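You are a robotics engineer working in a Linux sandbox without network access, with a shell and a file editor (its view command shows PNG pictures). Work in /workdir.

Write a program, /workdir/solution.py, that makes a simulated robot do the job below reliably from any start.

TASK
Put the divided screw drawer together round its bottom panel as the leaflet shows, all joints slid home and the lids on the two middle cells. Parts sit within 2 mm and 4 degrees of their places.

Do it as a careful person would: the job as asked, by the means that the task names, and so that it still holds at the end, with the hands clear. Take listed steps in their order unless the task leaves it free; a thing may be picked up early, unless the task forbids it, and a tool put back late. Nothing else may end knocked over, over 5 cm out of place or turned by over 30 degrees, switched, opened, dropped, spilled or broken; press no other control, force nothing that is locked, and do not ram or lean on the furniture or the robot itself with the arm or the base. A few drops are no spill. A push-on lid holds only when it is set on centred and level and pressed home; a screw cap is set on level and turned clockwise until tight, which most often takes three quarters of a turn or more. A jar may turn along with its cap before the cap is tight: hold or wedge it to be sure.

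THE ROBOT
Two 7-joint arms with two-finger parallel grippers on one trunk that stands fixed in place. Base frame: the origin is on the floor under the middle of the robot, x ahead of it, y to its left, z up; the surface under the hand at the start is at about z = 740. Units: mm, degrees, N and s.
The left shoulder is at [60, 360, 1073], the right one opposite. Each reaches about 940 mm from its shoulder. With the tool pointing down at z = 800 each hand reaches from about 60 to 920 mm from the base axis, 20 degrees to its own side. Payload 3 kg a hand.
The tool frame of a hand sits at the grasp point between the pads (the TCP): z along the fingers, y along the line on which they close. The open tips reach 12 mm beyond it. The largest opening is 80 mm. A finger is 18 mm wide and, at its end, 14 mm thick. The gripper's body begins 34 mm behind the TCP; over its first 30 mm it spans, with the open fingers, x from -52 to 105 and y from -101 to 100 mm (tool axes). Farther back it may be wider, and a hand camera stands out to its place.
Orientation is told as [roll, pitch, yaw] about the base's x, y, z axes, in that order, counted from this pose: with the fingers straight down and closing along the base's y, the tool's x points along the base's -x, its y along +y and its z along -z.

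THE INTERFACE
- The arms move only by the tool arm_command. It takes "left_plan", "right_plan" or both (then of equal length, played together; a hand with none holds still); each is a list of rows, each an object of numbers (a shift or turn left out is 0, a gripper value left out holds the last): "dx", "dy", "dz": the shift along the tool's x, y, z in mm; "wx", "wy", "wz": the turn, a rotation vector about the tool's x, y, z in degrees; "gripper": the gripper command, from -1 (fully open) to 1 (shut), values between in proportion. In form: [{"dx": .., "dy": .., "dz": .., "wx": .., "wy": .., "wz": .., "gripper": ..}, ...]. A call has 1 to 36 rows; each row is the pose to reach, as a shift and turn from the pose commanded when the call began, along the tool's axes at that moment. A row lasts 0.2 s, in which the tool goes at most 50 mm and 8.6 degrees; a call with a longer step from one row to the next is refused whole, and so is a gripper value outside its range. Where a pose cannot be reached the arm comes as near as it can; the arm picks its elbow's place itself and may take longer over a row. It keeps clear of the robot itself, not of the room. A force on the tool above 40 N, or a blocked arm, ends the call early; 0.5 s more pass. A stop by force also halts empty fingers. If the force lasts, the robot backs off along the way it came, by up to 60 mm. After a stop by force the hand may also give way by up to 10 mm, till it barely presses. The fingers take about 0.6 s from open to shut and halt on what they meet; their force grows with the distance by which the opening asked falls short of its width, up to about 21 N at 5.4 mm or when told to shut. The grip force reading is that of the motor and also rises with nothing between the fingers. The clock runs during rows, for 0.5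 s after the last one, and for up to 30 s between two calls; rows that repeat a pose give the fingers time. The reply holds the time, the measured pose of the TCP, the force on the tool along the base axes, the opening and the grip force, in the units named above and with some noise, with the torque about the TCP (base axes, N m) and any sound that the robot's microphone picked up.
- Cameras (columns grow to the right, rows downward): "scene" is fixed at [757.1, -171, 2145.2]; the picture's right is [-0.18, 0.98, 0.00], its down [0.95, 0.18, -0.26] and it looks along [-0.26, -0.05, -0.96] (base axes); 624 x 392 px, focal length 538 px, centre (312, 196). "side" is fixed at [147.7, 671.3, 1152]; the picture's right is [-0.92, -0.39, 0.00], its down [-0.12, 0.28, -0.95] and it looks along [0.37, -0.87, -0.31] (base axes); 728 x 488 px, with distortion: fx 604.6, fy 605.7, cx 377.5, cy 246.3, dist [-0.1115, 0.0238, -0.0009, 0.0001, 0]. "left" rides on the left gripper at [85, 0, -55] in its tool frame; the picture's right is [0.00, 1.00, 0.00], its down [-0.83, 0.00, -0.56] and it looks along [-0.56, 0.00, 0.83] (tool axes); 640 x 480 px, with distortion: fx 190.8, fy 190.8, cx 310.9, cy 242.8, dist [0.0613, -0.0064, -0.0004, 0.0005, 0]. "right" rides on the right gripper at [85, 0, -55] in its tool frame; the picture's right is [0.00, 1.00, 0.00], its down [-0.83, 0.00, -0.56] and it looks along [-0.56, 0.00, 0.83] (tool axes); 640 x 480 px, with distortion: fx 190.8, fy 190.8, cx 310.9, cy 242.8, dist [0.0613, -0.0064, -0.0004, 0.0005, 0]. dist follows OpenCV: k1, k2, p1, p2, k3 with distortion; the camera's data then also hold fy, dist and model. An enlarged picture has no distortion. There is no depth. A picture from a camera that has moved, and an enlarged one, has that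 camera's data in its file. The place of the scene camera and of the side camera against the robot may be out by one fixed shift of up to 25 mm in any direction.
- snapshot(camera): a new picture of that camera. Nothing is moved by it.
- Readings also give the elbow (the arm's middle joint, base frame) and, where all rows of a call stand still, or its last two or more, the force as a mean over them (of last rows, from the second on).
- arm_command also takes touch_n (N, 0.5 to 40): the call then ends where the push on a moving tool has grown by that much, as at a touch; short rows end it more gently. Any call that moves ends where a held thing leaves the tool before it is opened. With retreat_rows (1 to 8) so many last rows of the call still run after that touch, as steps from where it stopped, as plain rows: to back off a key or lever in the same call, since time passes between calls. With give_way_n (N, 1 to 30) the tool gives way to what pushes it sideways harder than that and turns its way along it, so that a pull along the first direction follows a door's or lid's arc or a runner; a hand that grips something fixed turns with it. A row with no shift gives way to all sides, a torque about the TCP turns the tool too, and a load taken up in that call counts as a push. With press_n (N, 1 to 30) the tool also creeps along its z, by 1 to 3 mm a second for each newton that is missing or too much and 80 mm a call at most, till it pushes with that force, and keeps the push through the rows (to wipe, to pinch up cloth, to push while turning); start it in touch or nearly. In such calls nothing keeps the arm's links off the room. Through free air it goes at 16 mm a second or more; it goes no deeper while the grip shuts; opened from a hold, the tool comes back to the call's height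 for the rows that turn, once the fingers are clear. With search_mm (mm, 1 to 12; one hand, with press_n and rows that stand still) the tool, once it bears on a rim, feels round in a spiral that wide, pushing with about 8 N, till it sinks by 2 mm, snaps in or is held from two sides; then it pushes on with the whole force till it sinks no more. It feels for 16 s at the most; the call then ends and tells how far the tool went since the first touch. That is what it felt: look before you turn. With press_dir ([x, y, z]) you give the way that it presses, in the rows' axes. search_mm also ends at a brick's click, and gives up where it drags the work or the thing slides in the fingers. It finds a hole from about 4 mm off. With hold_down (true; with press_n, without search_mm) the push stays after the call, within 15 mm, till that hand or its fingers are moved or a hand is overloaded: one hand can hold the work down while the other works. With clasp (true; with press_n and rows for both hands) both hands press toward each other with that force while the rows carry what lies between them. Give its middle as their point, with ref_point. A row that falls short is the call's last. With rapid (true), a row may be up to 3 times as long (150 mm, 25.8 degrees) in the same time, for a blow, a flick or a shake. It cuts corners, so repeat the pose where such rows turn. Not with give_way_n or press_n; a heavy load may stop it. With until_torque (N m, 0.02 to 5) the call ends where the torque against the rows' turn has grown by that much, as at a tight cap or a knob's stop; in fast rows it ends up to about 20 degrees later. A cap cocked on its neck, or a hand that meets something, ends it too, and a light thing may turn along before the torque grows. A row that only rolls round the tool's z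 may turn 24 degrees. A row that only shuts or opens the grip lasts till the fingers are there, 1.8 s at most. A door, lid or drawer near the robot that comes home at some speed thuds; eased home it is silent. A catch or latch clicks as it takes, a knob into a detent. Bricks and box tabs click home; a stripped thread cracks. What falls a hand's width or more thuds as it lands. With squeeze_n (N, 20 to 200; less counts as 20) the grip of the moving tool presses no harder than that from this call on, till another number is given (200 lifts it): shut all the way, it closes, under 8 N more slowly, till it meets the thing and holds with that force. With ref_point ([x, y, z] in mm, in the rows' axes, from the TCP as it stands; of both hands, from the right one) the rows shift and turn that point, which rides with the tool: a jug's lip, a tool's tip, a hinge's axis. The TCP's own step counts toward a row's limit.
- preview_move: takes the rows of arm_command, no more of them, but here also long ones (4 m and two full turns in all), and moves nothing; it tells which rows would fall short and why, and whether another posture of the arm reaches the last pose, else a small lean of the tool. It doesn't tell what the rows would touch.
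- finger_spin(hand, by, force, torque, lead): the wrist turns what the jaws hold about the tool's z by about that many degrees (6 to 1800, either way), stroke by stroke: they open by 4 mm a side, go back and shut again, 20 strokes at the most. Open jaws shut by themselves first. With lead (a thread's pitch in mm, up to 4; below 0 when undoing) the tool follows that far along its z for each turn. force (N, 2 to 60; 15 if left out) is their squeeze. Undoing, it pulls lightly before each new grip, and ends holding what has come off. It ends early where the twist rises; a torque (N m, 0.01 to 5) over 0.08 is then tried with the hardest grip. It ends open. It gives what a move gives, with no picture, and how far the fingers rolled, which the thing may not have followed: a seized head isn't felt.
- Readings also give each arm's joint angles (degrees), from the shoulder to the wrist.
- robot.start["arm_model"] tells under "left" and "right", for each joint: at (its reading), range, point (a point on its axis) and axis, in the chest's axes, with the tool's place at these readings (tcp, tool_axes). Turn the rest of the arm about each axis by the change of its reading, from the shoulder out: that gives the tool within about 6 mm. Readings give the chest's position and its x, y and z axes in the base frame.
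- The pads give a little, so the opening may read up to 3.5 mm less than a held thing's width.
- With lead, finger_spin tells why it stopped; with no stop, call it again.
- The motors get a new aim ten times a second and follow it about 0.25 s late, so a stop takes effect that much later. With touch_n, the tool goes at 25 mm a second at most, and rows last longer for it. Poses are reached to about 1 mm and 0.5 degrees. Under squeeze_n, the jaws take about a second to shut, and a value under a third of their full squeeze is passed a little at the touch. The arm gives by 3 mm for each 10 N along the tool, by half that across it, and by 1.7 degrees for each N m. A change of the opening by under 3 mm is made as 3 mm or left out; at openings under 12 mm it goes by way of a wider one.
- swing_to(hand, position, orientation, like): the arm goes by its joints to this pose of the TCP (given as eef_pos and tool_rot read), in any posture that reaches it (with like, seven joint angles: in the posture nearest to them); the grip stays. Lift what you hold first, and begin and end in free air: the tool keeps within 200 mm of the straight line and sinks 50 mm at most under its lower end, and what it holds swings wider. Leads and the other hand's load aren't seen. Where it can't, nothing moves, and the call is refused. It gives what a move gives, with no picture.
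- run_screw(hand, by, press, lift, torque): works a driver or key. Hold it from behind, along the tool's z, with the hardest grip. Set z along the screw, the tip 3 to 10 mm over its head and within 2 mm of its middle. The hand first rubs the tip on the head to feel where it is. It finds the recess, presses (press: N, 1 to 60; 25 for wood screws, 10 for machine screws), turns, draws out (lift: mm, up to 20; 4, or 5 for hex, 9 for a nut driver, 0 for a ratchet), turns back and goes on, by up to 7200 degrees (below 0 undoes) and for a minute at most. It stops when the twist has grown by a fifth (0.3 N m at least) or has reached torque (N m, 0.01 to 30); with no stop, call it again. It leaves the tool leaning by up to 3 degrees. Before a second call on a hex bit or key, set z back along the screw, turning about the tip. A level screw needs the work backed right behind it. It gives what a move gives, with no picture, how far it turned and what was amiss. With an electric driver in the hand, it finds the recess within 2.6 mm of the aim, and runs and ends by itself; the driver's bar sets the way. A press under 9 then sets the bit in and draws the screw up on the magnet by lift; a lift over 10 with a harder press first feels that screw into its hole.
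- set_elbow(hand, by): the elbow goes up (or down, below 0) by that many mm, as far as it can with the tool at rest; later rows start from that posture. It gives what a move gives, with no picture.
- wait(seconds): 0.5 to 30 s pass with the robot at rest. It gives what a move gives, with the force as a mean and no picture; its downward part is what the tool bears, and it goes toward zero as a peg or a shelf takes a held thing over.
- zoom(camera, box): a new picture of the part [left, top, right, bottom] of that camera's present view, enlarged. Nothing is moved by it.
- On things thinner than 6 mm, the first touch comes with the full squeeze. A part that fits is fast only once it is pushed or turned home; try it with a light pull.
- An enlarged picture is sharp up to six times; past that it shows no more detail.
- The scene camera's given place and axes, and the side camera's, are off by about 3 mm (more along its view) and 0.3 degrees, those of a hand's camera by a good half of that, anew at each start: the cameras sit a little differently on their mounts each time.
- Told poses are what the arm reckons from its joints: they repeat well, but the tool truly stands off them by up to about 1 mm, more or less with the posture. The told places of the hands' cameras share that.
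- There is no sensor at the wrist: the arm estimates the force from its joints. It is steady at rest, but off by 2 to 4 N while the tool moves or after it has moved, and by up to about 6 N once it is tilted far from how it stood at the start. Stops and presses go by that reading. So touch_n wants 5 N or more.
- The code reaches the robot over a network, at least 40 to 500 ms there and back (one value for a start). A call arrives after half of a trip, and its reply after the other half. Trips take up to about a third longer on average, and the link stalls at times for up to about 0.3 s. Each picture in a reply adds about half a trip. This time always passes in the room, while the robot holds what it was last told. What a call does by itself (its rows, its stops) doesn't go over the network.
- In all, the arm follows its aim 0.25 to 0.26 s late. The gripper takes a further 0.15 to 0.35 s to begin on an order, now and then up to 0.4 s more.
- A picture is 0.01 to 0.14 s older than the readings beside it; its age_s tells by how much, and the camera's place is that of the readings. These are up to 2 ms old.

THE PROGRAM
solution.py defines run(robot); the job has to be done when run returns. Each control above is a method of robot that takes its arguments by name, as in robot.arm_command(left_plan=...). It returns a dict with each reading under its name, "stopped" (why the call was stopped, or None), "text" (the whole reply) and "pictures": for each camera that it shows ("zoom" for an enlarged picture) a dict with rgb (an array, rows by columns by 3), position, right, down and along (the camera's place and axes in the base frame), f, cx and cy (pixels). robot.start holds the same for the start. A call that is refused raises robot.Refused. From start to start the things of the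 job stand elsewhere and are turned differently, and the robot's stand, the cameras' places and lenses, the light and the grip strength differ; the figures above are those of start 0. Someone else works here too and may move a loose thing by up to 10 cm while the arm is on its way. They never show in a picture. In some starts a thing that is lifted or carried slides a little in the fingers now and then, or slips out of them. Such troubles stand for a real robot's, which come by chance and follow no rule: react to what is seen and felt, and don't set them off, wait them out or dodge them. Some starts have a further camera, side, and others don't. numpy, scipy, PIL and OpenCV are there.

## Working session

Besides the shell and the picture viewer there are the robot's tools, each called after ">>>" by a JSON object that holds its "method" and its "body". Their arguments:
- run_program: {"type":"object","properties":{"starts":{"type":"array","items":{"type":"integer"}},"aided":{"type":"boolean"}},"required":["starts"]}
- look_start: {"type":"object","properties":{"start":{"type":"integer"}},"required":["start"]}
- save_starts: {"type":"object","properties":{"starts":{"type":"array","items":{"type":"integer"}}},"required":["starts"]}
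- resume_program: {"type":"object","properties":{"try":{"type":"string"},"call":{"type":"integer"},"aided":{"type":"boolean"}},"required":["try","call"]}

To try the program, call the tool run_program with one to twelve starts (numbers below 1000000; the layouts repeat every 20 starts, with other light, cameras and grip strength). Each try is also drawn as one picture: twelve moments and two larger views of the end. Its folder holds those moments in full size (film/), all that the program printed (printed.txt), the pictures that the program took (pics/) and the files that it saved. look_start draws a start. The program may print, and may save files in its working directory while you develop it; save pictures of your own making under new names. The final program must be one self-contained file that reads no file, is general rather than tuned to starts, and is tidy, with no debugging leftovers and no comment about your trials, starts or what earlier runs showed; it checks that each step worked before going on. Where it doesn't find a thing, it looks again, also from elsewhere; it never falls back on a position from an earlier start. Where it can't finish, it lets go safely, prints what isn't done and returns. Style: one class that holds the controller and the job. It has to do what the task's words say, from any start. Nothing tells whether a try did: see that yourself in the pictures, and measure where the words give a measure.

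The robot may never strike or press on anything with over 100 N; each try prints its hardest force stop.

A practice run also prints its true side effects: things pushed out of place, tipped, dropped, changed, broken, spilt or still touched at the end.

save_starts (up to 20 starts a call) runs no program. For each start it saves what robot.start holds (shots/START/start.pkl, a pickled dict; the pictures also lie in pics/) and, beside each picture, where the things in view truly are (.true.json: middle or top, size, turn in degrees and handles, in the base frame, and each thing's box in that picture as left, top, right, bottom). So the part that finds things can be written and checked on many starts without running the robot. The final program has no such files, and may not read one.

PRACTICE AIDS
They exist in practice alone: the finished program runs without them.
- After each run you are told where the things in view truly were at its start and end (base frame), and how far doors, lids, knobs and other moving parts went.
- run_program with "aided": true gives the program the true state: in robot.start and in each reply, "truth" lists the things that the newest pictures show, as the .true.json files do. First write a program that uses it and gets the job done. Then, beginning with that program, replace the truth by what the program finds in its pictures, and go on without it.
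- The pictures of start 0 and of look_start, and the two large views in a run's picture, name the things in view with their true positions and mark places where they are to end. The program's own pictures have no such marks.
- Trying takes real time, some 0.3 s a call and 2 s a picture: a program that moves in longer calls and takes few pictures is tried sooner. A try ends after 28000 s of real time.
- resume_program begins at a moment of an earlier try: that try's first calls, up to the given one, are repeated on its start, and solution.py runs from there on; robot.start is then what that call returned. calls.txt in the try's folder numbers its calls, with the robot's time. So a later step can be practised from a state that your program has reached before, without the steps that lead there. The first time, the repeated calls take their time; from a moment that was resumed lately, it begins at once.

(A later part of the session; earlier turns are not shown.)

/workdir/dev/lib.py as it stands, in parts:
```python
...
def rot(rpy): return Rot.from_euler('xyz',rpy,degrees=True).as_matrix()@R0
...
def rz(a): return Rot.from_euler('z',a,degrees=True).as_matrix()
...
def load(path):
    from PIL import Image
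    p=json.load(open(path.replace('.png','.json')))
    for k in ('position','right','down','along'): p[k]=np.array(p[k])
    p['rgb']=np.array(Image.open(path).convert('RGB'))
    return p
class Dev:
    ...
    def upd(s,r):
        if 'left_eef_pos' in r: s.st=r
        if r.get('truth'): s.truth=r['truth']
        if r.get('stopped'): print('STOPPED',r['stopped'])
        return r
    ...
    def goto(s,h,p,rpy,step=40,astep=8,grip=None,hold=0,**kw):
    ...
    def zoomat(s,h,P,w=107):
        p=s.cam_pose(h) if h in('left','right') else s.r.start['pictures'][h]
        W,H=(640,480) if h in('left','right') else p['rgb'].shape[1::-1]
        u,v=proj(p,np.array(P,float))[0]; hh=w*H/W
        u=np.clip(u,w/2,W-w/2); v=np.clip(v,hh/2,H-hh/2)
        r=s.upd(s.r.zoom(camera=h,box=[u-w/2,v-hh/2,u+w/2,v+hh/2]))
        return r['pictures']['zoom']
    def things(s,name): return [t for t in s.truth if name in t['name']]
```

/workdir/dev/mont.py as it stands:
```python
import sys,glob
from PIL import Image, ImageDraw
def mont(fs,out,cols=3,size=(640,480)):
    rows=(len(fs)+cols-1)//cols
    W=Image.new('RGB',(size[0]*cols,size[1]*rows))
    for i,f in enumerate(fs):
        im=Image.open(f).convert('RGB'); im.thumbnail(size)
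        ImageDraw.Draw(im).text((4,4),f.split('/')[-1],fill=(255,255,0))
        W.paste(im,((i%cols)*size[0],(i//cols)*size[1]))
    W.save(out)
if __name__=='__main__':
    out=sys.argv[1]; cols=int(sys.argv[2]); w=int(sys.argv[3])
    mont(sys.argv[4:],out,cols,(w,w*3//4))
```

View /workdir/pics/a.png

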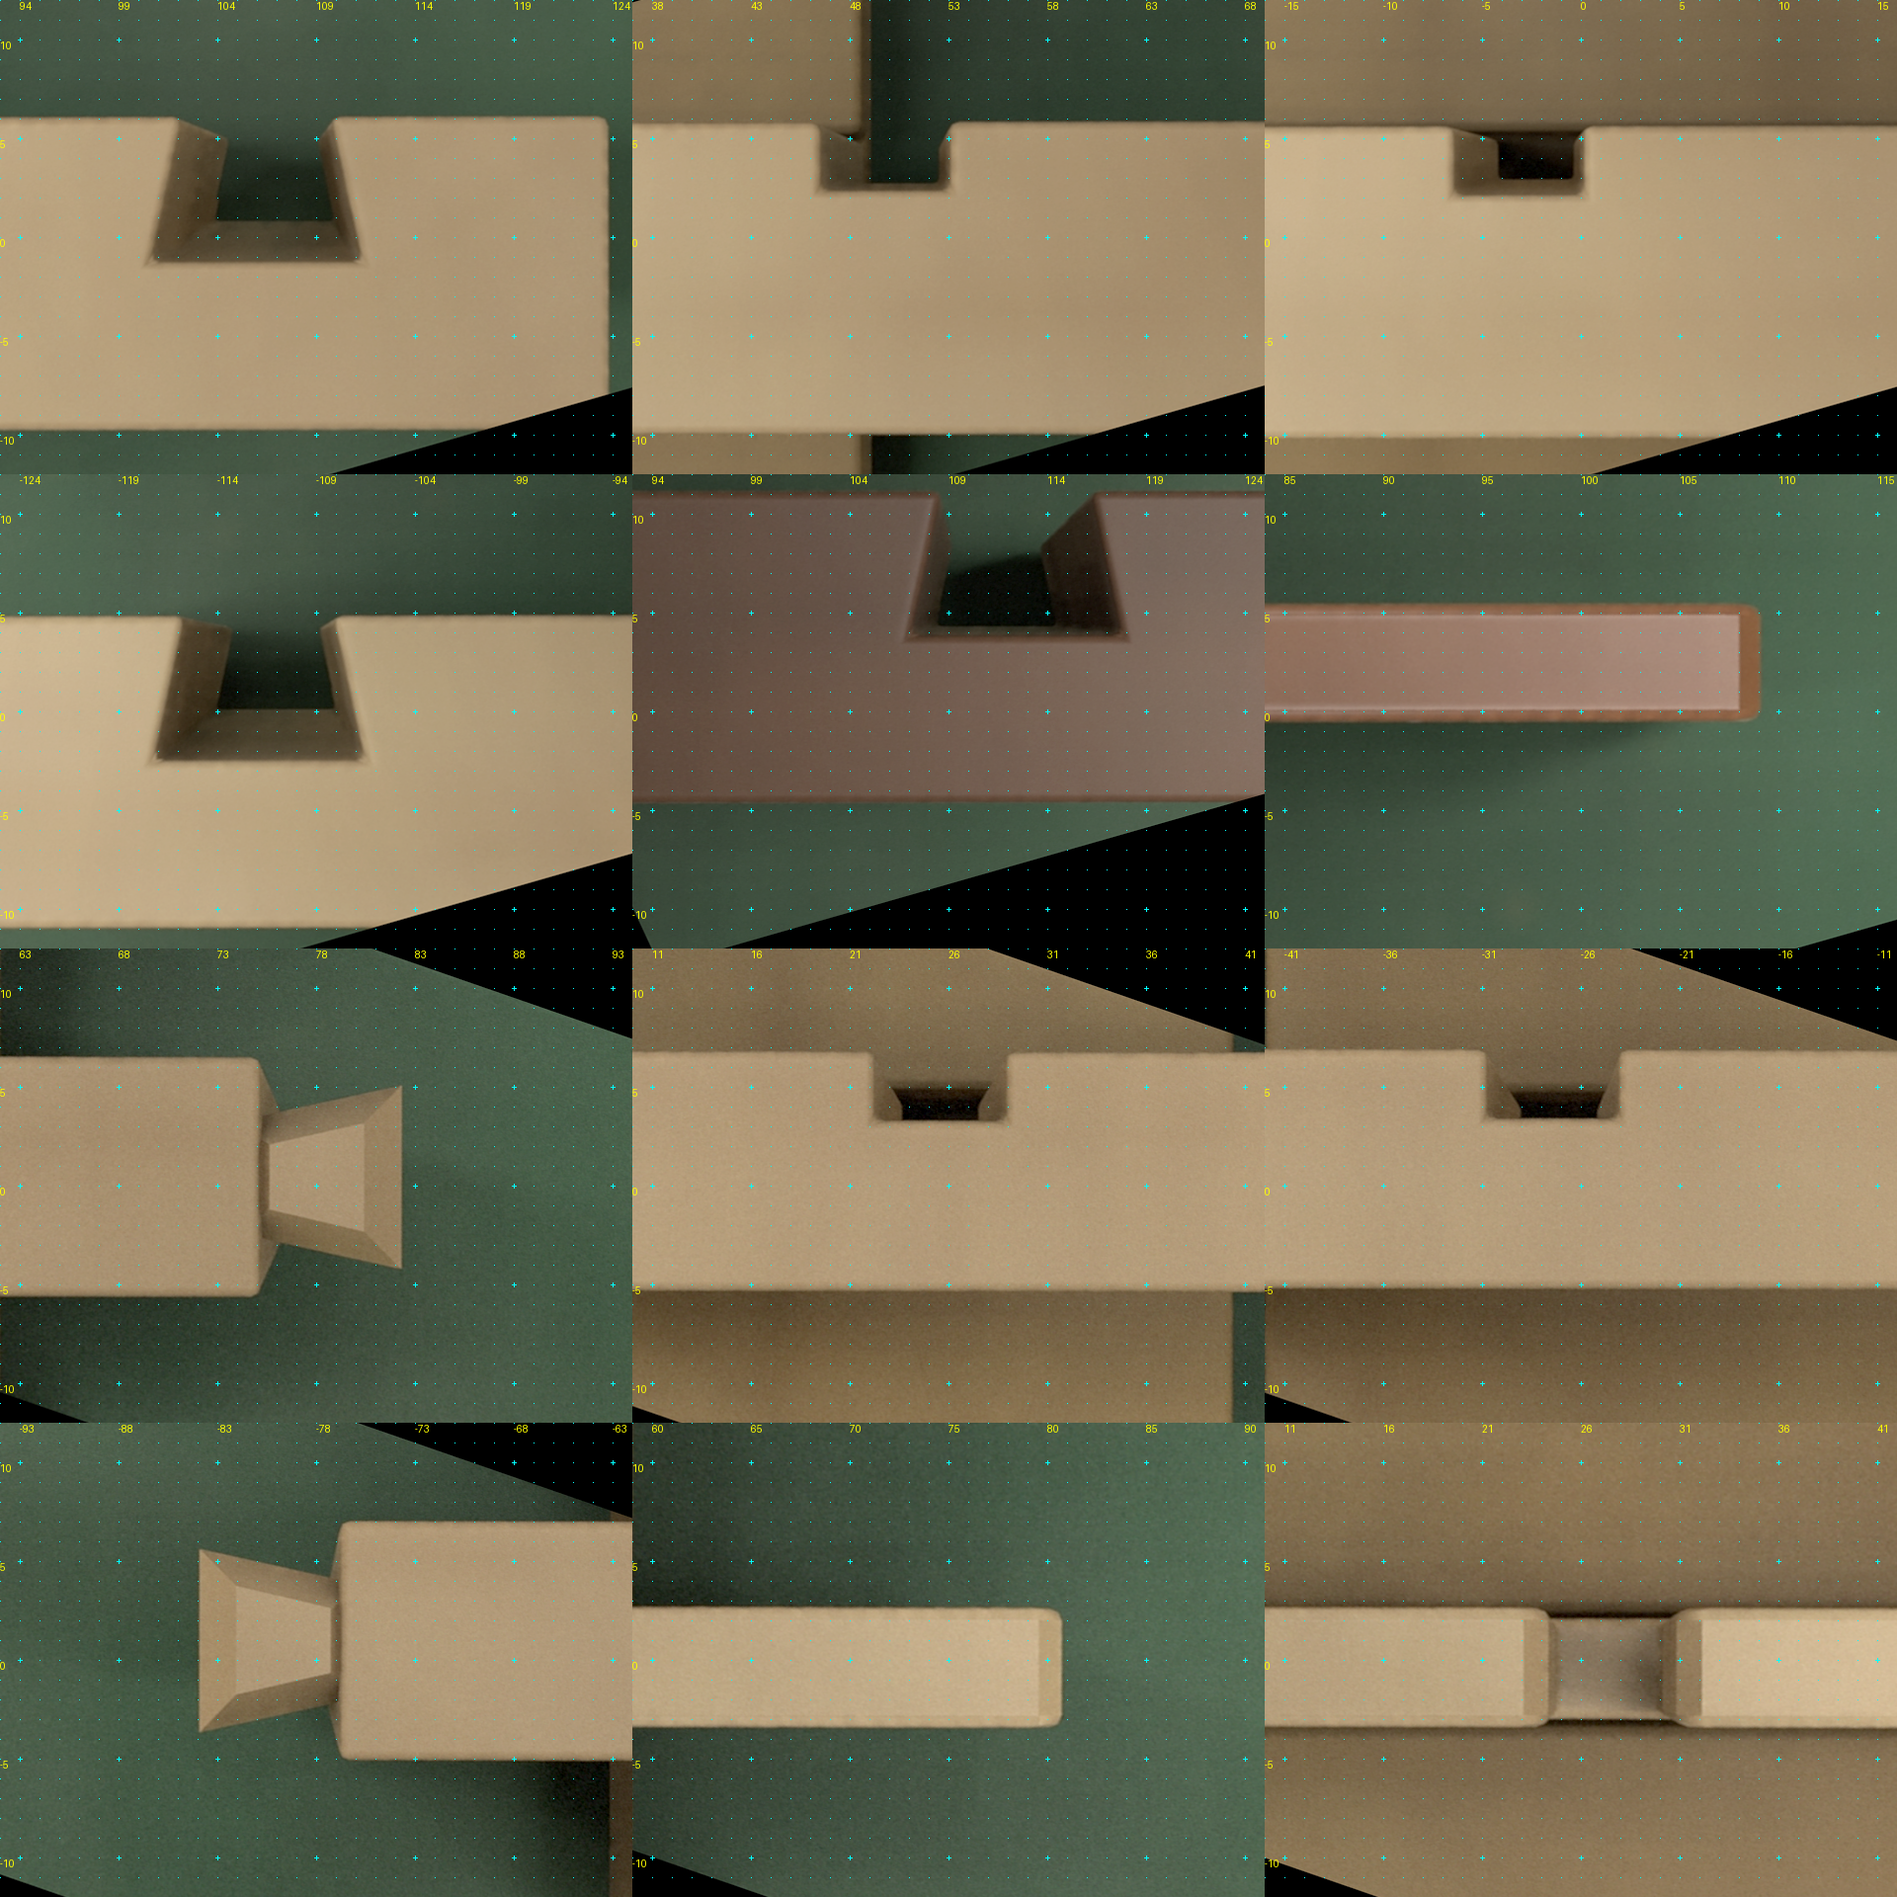

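```bash
cd /workdir/dev; cat > layouts.py <<'EOF'
from lib import *
import glob
def truth(s):
    T={}
    for f in glob.glob(f'/workdir/shots/{s}/pics/*.true.json'):
        for t in json.load(open(f))['things']: T[(t['name'],tuple(t['centre']))]=t
    return list(T.values())
if __name__=='__main__':
  W=np.full((4*400,5*480,3),255,np.uint8)
  for s in range(20):
    im=np.full((400,480,3),255,np.uint8)
    def px(P): P=np.atleast_2d(P); return np.c_[(450-P[:,1])*.38,(1100-P[:,0])*.38].round().astype(np.int32)
    def box(c,sz,yaw,col):
        P=np.array([[1,1,0],[1,-1,0],[-1,-1,0],[-1,1,0]])*np.r_[sz[:2],0]/2@rz(yaw).T+c
        cv2.polylines(im,[px(P)],True,col,1,cv2.LINE_AA)
    for t in truth(s):
        box(t['centre'],t['size'],t['yaw'],(0,0,0))
        if 'panel' in t['name']: box(t['centre'],[254,185],t['yaw'],(0,0,255))
    for y,col in ((360,(255,0,0)),(-360,(0,160,0))):
        cv2.circle(im,tuple(px([60,y])[0].tolist()),int(800*.38),col,1,cv2.LINE_AA)
    cv2.putText(im,str(s),(5,20),0,.7,(0,0,0)); cv2.rectangle(im,(0,0),(479,399),(128,128,128))
    W[s//5*400:s//5*400+400,s%5*480:s%5*480+480]=im
  cv2.imwrite('../pics/a.png',W)
EOF
python3 layouts.py
```

```text
(no output)
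```

View /workdir/pics/a.png

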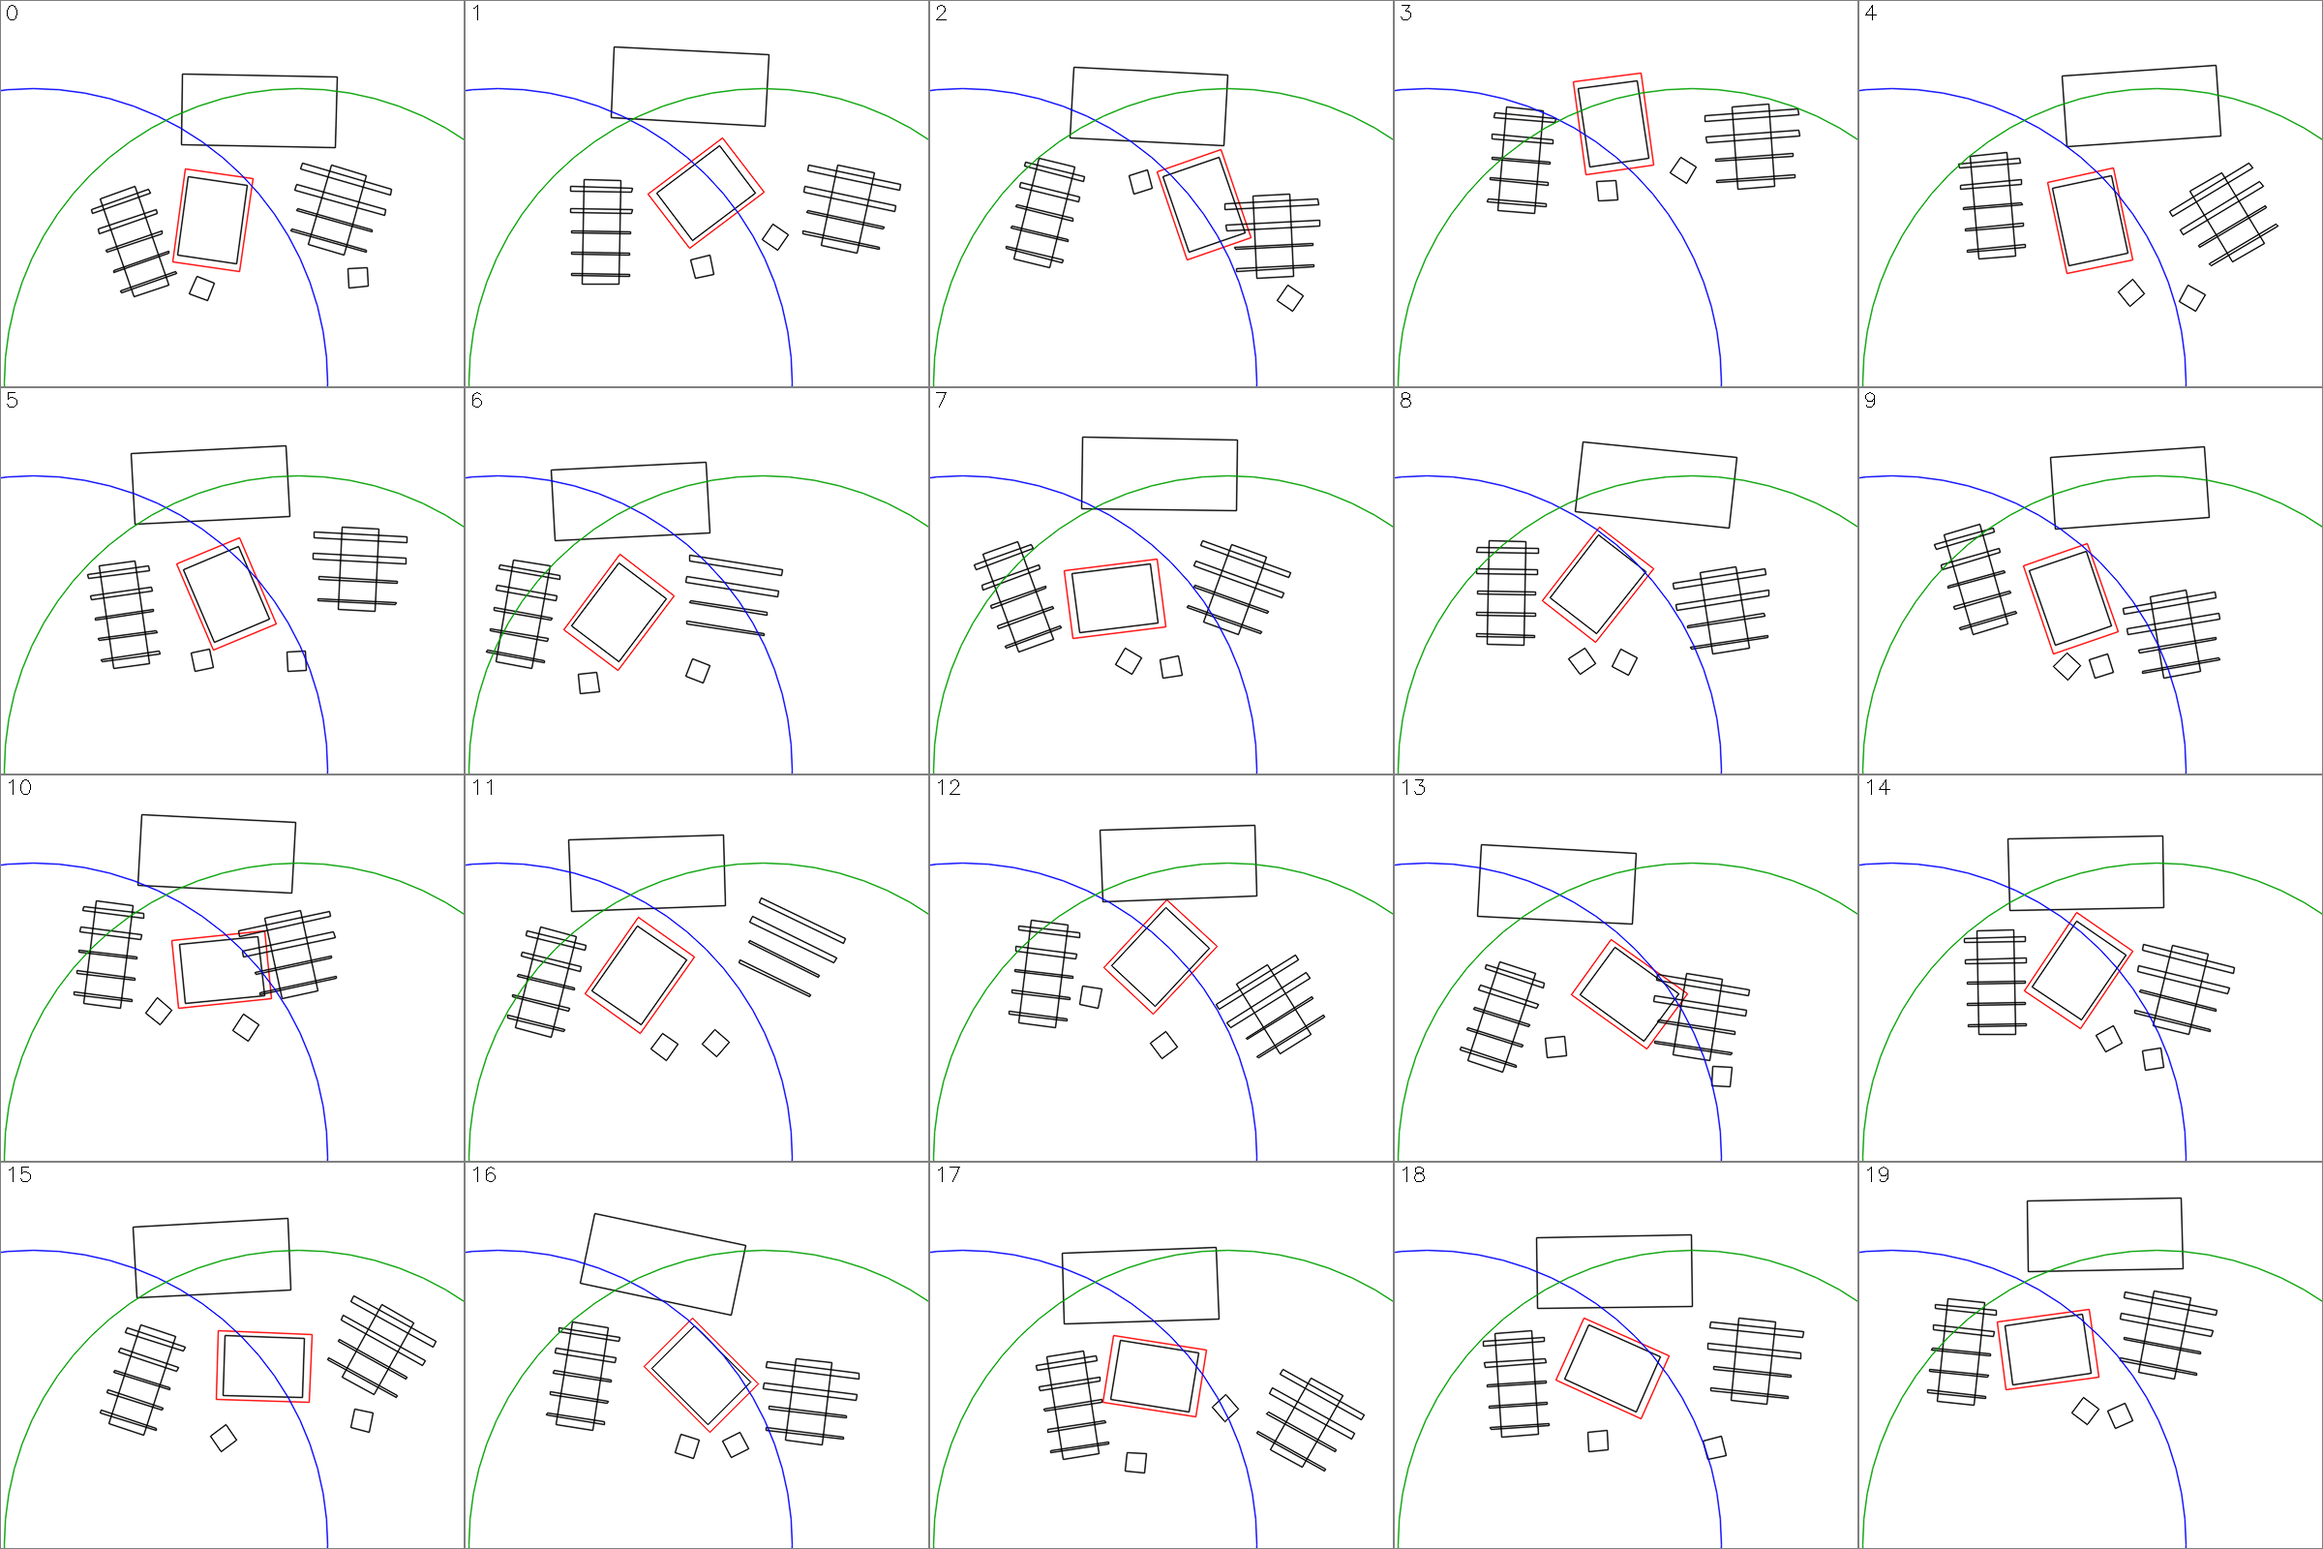

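```bash
cd /workdir; cat > solution.py <<'EOF'
import sys,time; sys.path.insert(0,'/workdir/dev')
from lib import *
def show(r,h): print(r['clock'],r[h+'_eef_pos'],r[h+'_tool_rot'],r[h+'_contact_force'],r[h+'_finger_gap'],r[h+'_grasp_force'],r['stopped'],'|',r['text'].split('clock')[0][:300])
def run(robot):
    d=Dev(robot); T=list(d.truth); h='right'
    def frame(name,i=0):
        t=[t for t in T if name in t['name']][i]
        return np.array(t['centre']),rz(t['yaw']),t
    # reach
    for hh in ('left','right'):
        p0,Ra=d.pose[hh]; sh=np.array([60,360 if hh=='left' else -360,0])
        for z in (760,810,900,960):
            ds=np.arange(700,880,10)
            u=np.array([.7,-.714 if hh=='left' else .714,0])
            rows=[dict(zip(('dx','dy','dz'),map(float,Ra.T@(sh+u*k+[0,0,z]-p0)))) for k in ds]
            t0=time.time(); r=robot.preview_move(**{hh+'_plan':rows}); print(hh,z,time.time()-t0,r['text'],[k for k in r])
    c,R,t=frame('panel')
    show(d.goto(h,[c[0],c[1],775],[0,0,-8],hold=1),h)
    show(d.goto(h,[c[0],c[1],750],[0,0,-8],step=3,touch_n=6),h)
    p=d.pose[h][0]
    show(d.goto(h,p+[0,-30,0],[0,0,-8],step=5,press_n=8),h)
    robot.snapshot(camera='right'); d.upd(robot.snapshot(camera='scene')); print(d.things('panel'))
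    p=np.array(d.st[h+'_eef_pos']); d.pose[h]=(p,rot(d.st[h+'_tool_rot']))
    show(d.goto(h,p+[0,0,0],[0,0,-68],astep=4,press_n=8),h)
    robot.snapshot(camera='right'); d.upd(robot.snapshot(camera='scene')); print(d.things('panel'))
    p=np.array(d.st[h+'_eef_pos']); d.pose[h]=(p,rot(d.st[h+'_tool_rot']))
    show(d.goto(h,p+[0,0,200],[0,0,-68]),h)
    c,R,t=frame('drawer front')
    show(d.goto(h,c+[0,0,120],[0,0,-106],grip=0,hold=1),h)
    robot.snapshot(camera='right')
    show(d.goto(h,c+[0,0,26],[0,0,-106],grip=0,hold=1,step=20),h)
    robot.snapshot(camera='right')
    show(d.goto(h,c+[0,0,26],[0,0,-106],grip=1,hold=2),h)
    robot.snapshot(camera='right')
    show(d.goto(h,c+[0,0,140],[0,0,-106],step=20,hold=1),h)
    robot.snapshot(camera='right')
    show(d.goto(h,[450,0,920],[0,0,-106],hold=1),h)
    robot.snapshot(camera='right')
    robot.snapshot(camera='side')
    R=rz(-106)
    for x in (-109,109): d.zoomat('side',np.array([450,0,920-45])+R@[x,0,0],122)
    show(d.goto(h,[450,0,920],[0,0,-16],hold=1),h)
    R=rz(-16)
    for x in (-109,0,109): d.zoomat('side',np.array([450,0,920-35])+R@[x,0,0],122)
    show(d.goto(h,c+[0,0,140],[0,0,-106],hold=1),h)
    show(d.goto(h,c+[0,0,26],[0,0,-106],step=10,hold=1),h)
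    show(d.goto(h,c+[0,0,26],[0,0,-106],grip=0,hold=2),h)
    show(d.goto(h,c+[0,0,140],[0,0,-106],hold=1),h)
EOF
```

```text
(no output)
```

>>> {"method": "run_program", "body": {"starts": [0], "aided": true}}

```text
start 0: the program ran to its end; ended at 42 s after 38 calls; force stops 1, the hardest at 40 N; side effects: none; picture: runs/005_start0/film.png
truly, at the start (base frame, mm): drawer bottom panel middle [503.0, -127.0, 743.0], turned 172.0 degrees; walnut drawer front middle [558.0, -474.0, 784.0], turned -106.0 degrees; drawer back middle [614.0, -490.0, 784.0], turned 74.0 degrees; dovetailed drawer side middle [499.0, 104.0, 784.0], turned 109.0 degrees; long divider middle [447.0, -443.0, 771.0], turned -106.0 degrees; walnut cell lid middle [317.0, -98.0, 752.0], turned 159.0 degrees; dovetailed drawer side middle [554.0, 123.0, 784.0], turned 109.0 degrees; long divider middle [502.0, -459.0, 771.0], turned -106.0 degrees; walnut cell lid middle [347.0, -522.0, 752.0], turned 3.0 degrees; short divider middle [334.0, 48.0, 771.0], turned -71.0 degrees; short divider middle [389.0, 67.0, 771.0], turned -71.0 degrees; short divider middle [444.0, 86.0, 771.0], turned -71.0 degrees; screw drawer leaflet middle [800.0, -253.0, 873.0], turned -91.0 degrees; five-slot stand middle [444.0, 86.0, 752.0], turned -71.0 degrees; four-slot stand middle [530.0, -466.0, 752.0], turned -106.0 degrees
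truly, at the end (base frame, mm): drawer bottom panel middle [504.0, -138.0, 743.0], turned 172.0 degrees; walnut drawer front middle [558.0, -474.0, 784.0], turned -106.0 degrees; drawer back middle [614.0, -490.0, 784.0], turned 74.0 degrees; dovetailed drawer side middle [499.0, 104.0, 784.0], turned 109.0 degrees; long divider middle [446.0, -442.0, 771.0], turned -106.0 degrees; walnut cell lid middle [317.0, -98.0, 752.0], turned 159.0 degrees; dovetailed drawer side middle [554.0, 123.0, 784.0], turned 109.0 degrees; long divider middle [502.0, -458.0, 771.0], turned -106.0 degrees; walnut cell lid middle [347.0, -522.0, 752.0], turned 3.0 degrees; short divider middle [334.0, 48.0, 771.0], turned -71.0 degrees; short divider middle [389.0, 67.0, 771.0], turned -71.0 degrees; short divider middle [444.0, 86.0, 771.0], turned -71.0 degrees; four-slot stand middle [530.0, -466.0, 752.0], turned -106.0 degrees; five-slot stand middle [444.0, 86.0, 752.0], turned -71.0 degrees; screw drawer leaflet middle [800.0, -253.0, 873.0], turned -91.0 degrees
 960 0.2907071113586426 right hand would fall short: row 1, 2, 3, 4, 5, 6, 7, 8, 9, 10, 11, 12, 13, 14, 15, 16, 17, 18 (row 1: the arm would meet the other arm; short by 50.0 mm and 0.0 degrees; no clear posture reaches the last pose from here) ['stopped', 'text', 'right hand would fall short', 'truth', 'pictures']
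3.3 [502.7, -126.9, 774.7] [0.0, -0.1, -8.1] [0.3, -0.2, -0.1] 80.2 0.1 None | 
STOPPED stopped in row 8 (right hand): the force on the tool changed by as much as was asked; the commanded pose now lies on the row's line, as far along as the tool got
5.6 [502.7, -127.3, 758.2] [0.0, -0.1, -8.1] [-1.6, -0.3, 4.4] 80.2 0.0 stopped in row 8 (right hand): the force on the tool changed by as much as was asked; the commanded pose now lies on the row's line, as far along as the tool got | 
7.6 [504.0, -156.4, 758.2] [0.0, -0.1, -8.2] [0.5, 4.5, 7.8] 79.4 0.0 None | 
[{'name': 'drawer bottom panel', 'centre': [504.0, -138.0, 743.0], 'size': [215.0, 162.0, 6.0], 'yaw': 172.0, 'tilt': 0, 'foot_top_z': [740.0, 746.0]}]
STOPPED stopped in row 9 (right hand): the force on the tool passed its limit at 40 N (the readings are from after the stop); the commanded pose is now the measured one
10.3 [503.5, -157.9, 758.2] [0.0, 0.1, -37.5] [0.1, 1.1, 1.2] 79.8 0.0 stopped in row 9 (right hand): the force on the tool passed its limit at 40 N (the readings are from after the stop); the commanded pose is now the measured one | 
[{'name': 'drawer bottom panel', 'centre': [504.0, -138.0, 743.0], 'size': [215.0, 162.0, 6.0], 'yaw': 172.0, 'tilt': 0, 'foot_top_z': [740.0, 746.0]}]
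12.3 [504.0, -158.2, 958.0] [-0.1, -0.2, -68.3] [1.0, -0.1, -1.2] 80.2 0.0 None | 
14.9 [557.2, -475.2, 904.7] [0.4, -0.1, -106.1] [0.9, 1.3, -0.1] 39.9 0.0 None | 
17.1 [557.3, -474.9, 810.3] [0.3, -0.1, -106.1] [-1.0, -0.6, 0.6] 39.9 0.0 None | 
19.0 [557.6, -474.9, 810.5] [0.4, -0.1, -106.0] [0.3, -0.9, 0.6] 16.0 21.1 None | 
21.4 [556.8, -473.9, 924.9] [0.3, -0.1, -106.1] [-0.6, 0.9, -1.7] 16.0 20.6 None | 
27.2 [449.9, 0.4, 919.6] [0.1, -0.1, -106.1] [0.3, -2.0, -1.2] 16.0 21.0 None | 
31.1 [450.5, 0.3, 920.2] [-0.2, -0.2, -16.6] [0.5, -0.1, 0.0] 16.0 20.6 None | 
35.2 [556.9, -474.6, 925.0] [0.1, -0.3, -106.1] [-0.6, -0.8, -1.1] 16.0 20.9 None | 
38.4 [557.6, -474.4, 810.6] [0.3, -0.2, -105.9] [-0.1, 0.6, 1.3] 16.0 21.5 None | 
40.0 [557.6, -474.5, 810.7] [0.2, -0.2, -105.9] [-0.7, -0.5, 3.3] 39.9 0.1 None | 
41.5 [556.7, -474.0, 925.2] [0.3, -0.2, -105.9] [-2.1, 0.2, -0.7] 39.9 0.0 None |
```

```bash
cd /workdir; cat runs/005_start0/printed.txt; ls runs/005_start0/pics/*png
```

```text
left 760 0.3020913600921631 left hand would fall short: row 3, 4, 5, 6, 7, 8, 9, 10, 11, 12, 13, 14, 15, 16, 17, 18 (row 3: the arm would meet the other arm; short by 5.0 mm and 0.0 degrees; no clear posture reaches the last pose from here) ['stopped', 'text', 'left hand would fall short', 'truth', 'pictures']
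left 810 0.29559969902038574 left hand would fall short: row 1, 2, 3, 4, 5, 6, 7, 8, 9, 10, 11, 12, 13, 14, 15, 16, 17, 18 (row 1: the arm would meet the other arm; short by 9.0 mm and 0.0 degrees; no clear posture reaches the last pose from here) ['stopped', 'text', 'left hand would fall short', 'truth', 'pictures']
left 900 0.2678513526916504 left hand would fall short: row 1, 2, 3, 4, 5, 6, 7, 8, 9, 10, 11, 12, 13, 14, 15, 16, 17, 18 (row 1: the arm would meet the other arm; short by 9.0 mm and 0.0 degrees; no clear posture reaches the last pose from here) ['stopped', 'text', 'left hand would fall short', 'truth', 'pictures']
left 960 0.2787055969238281 left hand would fall short: row 1, 2, 3, 4, 5, 6, 7, 8, 9, 10, 11, 12, 13, 14, 15, 16, 17, 18 (row 1: the arm would meet the other arm; short by 13.0 mm and 0.0 degrees; no clear posture reaches the last pose from here) ['stopped', 'text', 'left hand would fall short', 'truth', 'pictures']
right 760 0.31992197036743164 right hand would fall short: row 1, 2, 3, 4, 5, 6, 7, 8, 9, 10, 11, 12, 13, 14, 15, 16, 17, 18 (row 1: the arm would meet the other arm; short by 54.0 mm and 0.0 degrees; no clear posture reaches the last pose from here) ['stopped', 'text', 'right hand would fall short', 'truth', 'pictures']
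right 810 0.2862997055053711 right hand would fall short: row 1, 2, 3, 4, 5, 6, 7, 8, 9, 10, 11, 12, 13, 14, 15, 16, 17, 18 (row 1: the arm would meet the other arm; short by 58.0 mm and 0.0 degrees; no clear posture reaches the last pose from here) ['stopped', 'text', 'right hand would fall short', 'truth', 'pictures']
right 900 0.30988216400146484 right hand would fall short: row 1, 2, 3, 4, 5, 6, 7, 8, 9, 10, 11, 12, 13, 14, 15, 16, 17, 18 (row 1: the arm would meet the other arm; short by 57.0 mm and 0.0 degrees; no clear posture reaches the last pose from here) ['stopped', 'text', 'right hand would fall short', 'truth', 'pictures']
right 960 0.2907071113586426 right hand would fall short: row 1, 2, 3, 4, 5, 6, 7, 8, 9, 10, 11, 12, 13, 14, 15, 16, 17, 18 (row 1: the arm would meet the other arm; short by 50.0 mm and 0.0 degrees; no clear posture reaches the last pose from here) ['stopped', 'text', 'right hand would fall short', 'truth', 'pictures']
3.3 [502.7, -126.9, 774.7] [0.0, -0.1, -8.1] [0.3, -0.2, -0.1] 80.2 0.1 None | 
STOPPED stopped in row 8 (right hand): the force on the tool changed by as much as was asked; the commanded pose now lies on the row's line, as far along as the tool got
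5.6 [502.7, -127.3, 758.2] [0.0, -0.1, -8.1] [-1.6, -0.3, 4.4] 80.2 0.0 stopped in row 8 (right hand): the force on the tool changed by as much as was asked; the commanded pose now lies on the row's line, as far along as the tool got | 
7.6 [504.0, -156.4, 758.2] [0.0, -0.1, -8.2] [0.5, 4.5, 7.8] 79.4 0.0 None | 
[{'name': 'drawer bottom panel', 'centre': [504.0, -138.0, 743.0], 'size': [215.0, 162.0, 6.0], 'yaw': 172.0, 'tilt': 0, 'foot_top_z': [740.0, 746.0]}]
STOPPED stopped in row 9 (right hand): the force on the tool passed its limit at 40 N (the readings are from after the stop); the commanded pose is now the measured one
10.3 [503.5, -157.9, 758.2] [0.0, 0.1, -37.5] [0.1, 1.1, 1.2] 79.8 0.0 stopped in row 9 (right hand): the force on the tool passed its limit at 40 N (the readings are from after the stop); the commanded pose is now the measured one | 
[{'name': 'drawer bottom panel', 'centre': [504.0, -138.0, 743.0], 'size': [215.0, 162.0, 6.0], 'yaw': 172.0, 'tilt': 0, 'foot_top_z': [740.0, 746.0]}]
12.3 [504.0, -158.2, 958.0] [-0.1, -0.2, -68.3] [1.0, -0.1, -1.2] 80.2 0.0 None | 
14.9 [557.2, -475.2, 904.7] [0.4, -0.1, -106.1] [0.9, 1.3, -0.1] 39.9 0.0 None | 
17.1 [557.3, -474.9, 810.3] [0.3, -0.1, -106.1] [-1.0, -0.6, 0.6] 39.9 0.0 None | 
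19.0 [557.6, -474.9, 810.5] [0.4, -0.1, -106.0] [0.3, -0.9, 0.6] 16.0 21.1 None | 
21.4 [556.8, -473.9, 924.9] [0.3, -0.1, -106.1] [-0.6, 0.9, -1.7] 16.0 20.6 None | 
27.2 [449.9, 0.4, 919.6] [0.1, -0.1, -106.1] [0.3, -2.0, -1.2] 16.0 21.0 None | 
31.1 [450.5, 0.3, 920.2] [-0.2, -0.2, -16.6] [0.5, -0.1, 0.0] 16.0 20.6 None | 
35.2 [556.9, -474.6, 925.0] [0.1, -0.3, -106.1] [-0.6, -0.8, -1.1] 16.0 20.9 None | 
38.4 [557.6, -474.4, 810.6] [0.3, -0.2, -105.9] [-0.1, 0.6, 1.3] 16.0 21.5 None | 
40.0 [557.6, -474.5, 810.7] [0.2, -0.2, -105.9] [-0.7, -0.5, 3.3] 39.9 0.1 None | 
41.5 [556.7, -474.0, 925.2] [0.3, -0.2, -105.9] [-2.1, 0.2, -0.7] 39.9 0.0 None | 
runs/005_start0/pics/000_left.png
runs/005_start0/pics/000_right.png
runs/005_start0/pics/000_scene.png
runs/005_start0/pics/000_side.png
runs/005_start0/pics/013_right.png
runs/005_start0/pics/014_scene.png
runs/005_start0/pics/016_right.png
runs/005_start0/pics/017_scene.png
runs/005_start0/pics/020_right.png
runs/005_start0/pics/023_right.png
runs/005_start0/pics/025_right.png
runs/005_start0/pics/027_right.png
runs/005_start0/pics/030_right.png
runs/005_start0/pics/031_side.png
runs/005_start0/pics/032_zoom.png
runs/005_start0/pics/033_zoom.png
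runs/005_start0/pics/035_zoom.png
runs/005_start0/pics/036_zoom.png
runs/005_start0/pics/037_zoom.png
```

```bash
cd /workdir; p=runs/005_start0/pics; python3 dev/mont.py pics/a.png 3 640 $p/013_right.png $p/016_right.png $p/017_scene.png $p/020_right.png $p/023_right.png $p/025_right.png $p/027_right.png $p/030_right.png $p/031_side.png;  python3 dev/mont.py pics/b.png 3 640 $p/03*zoom.png
```

```text
(no output)
```

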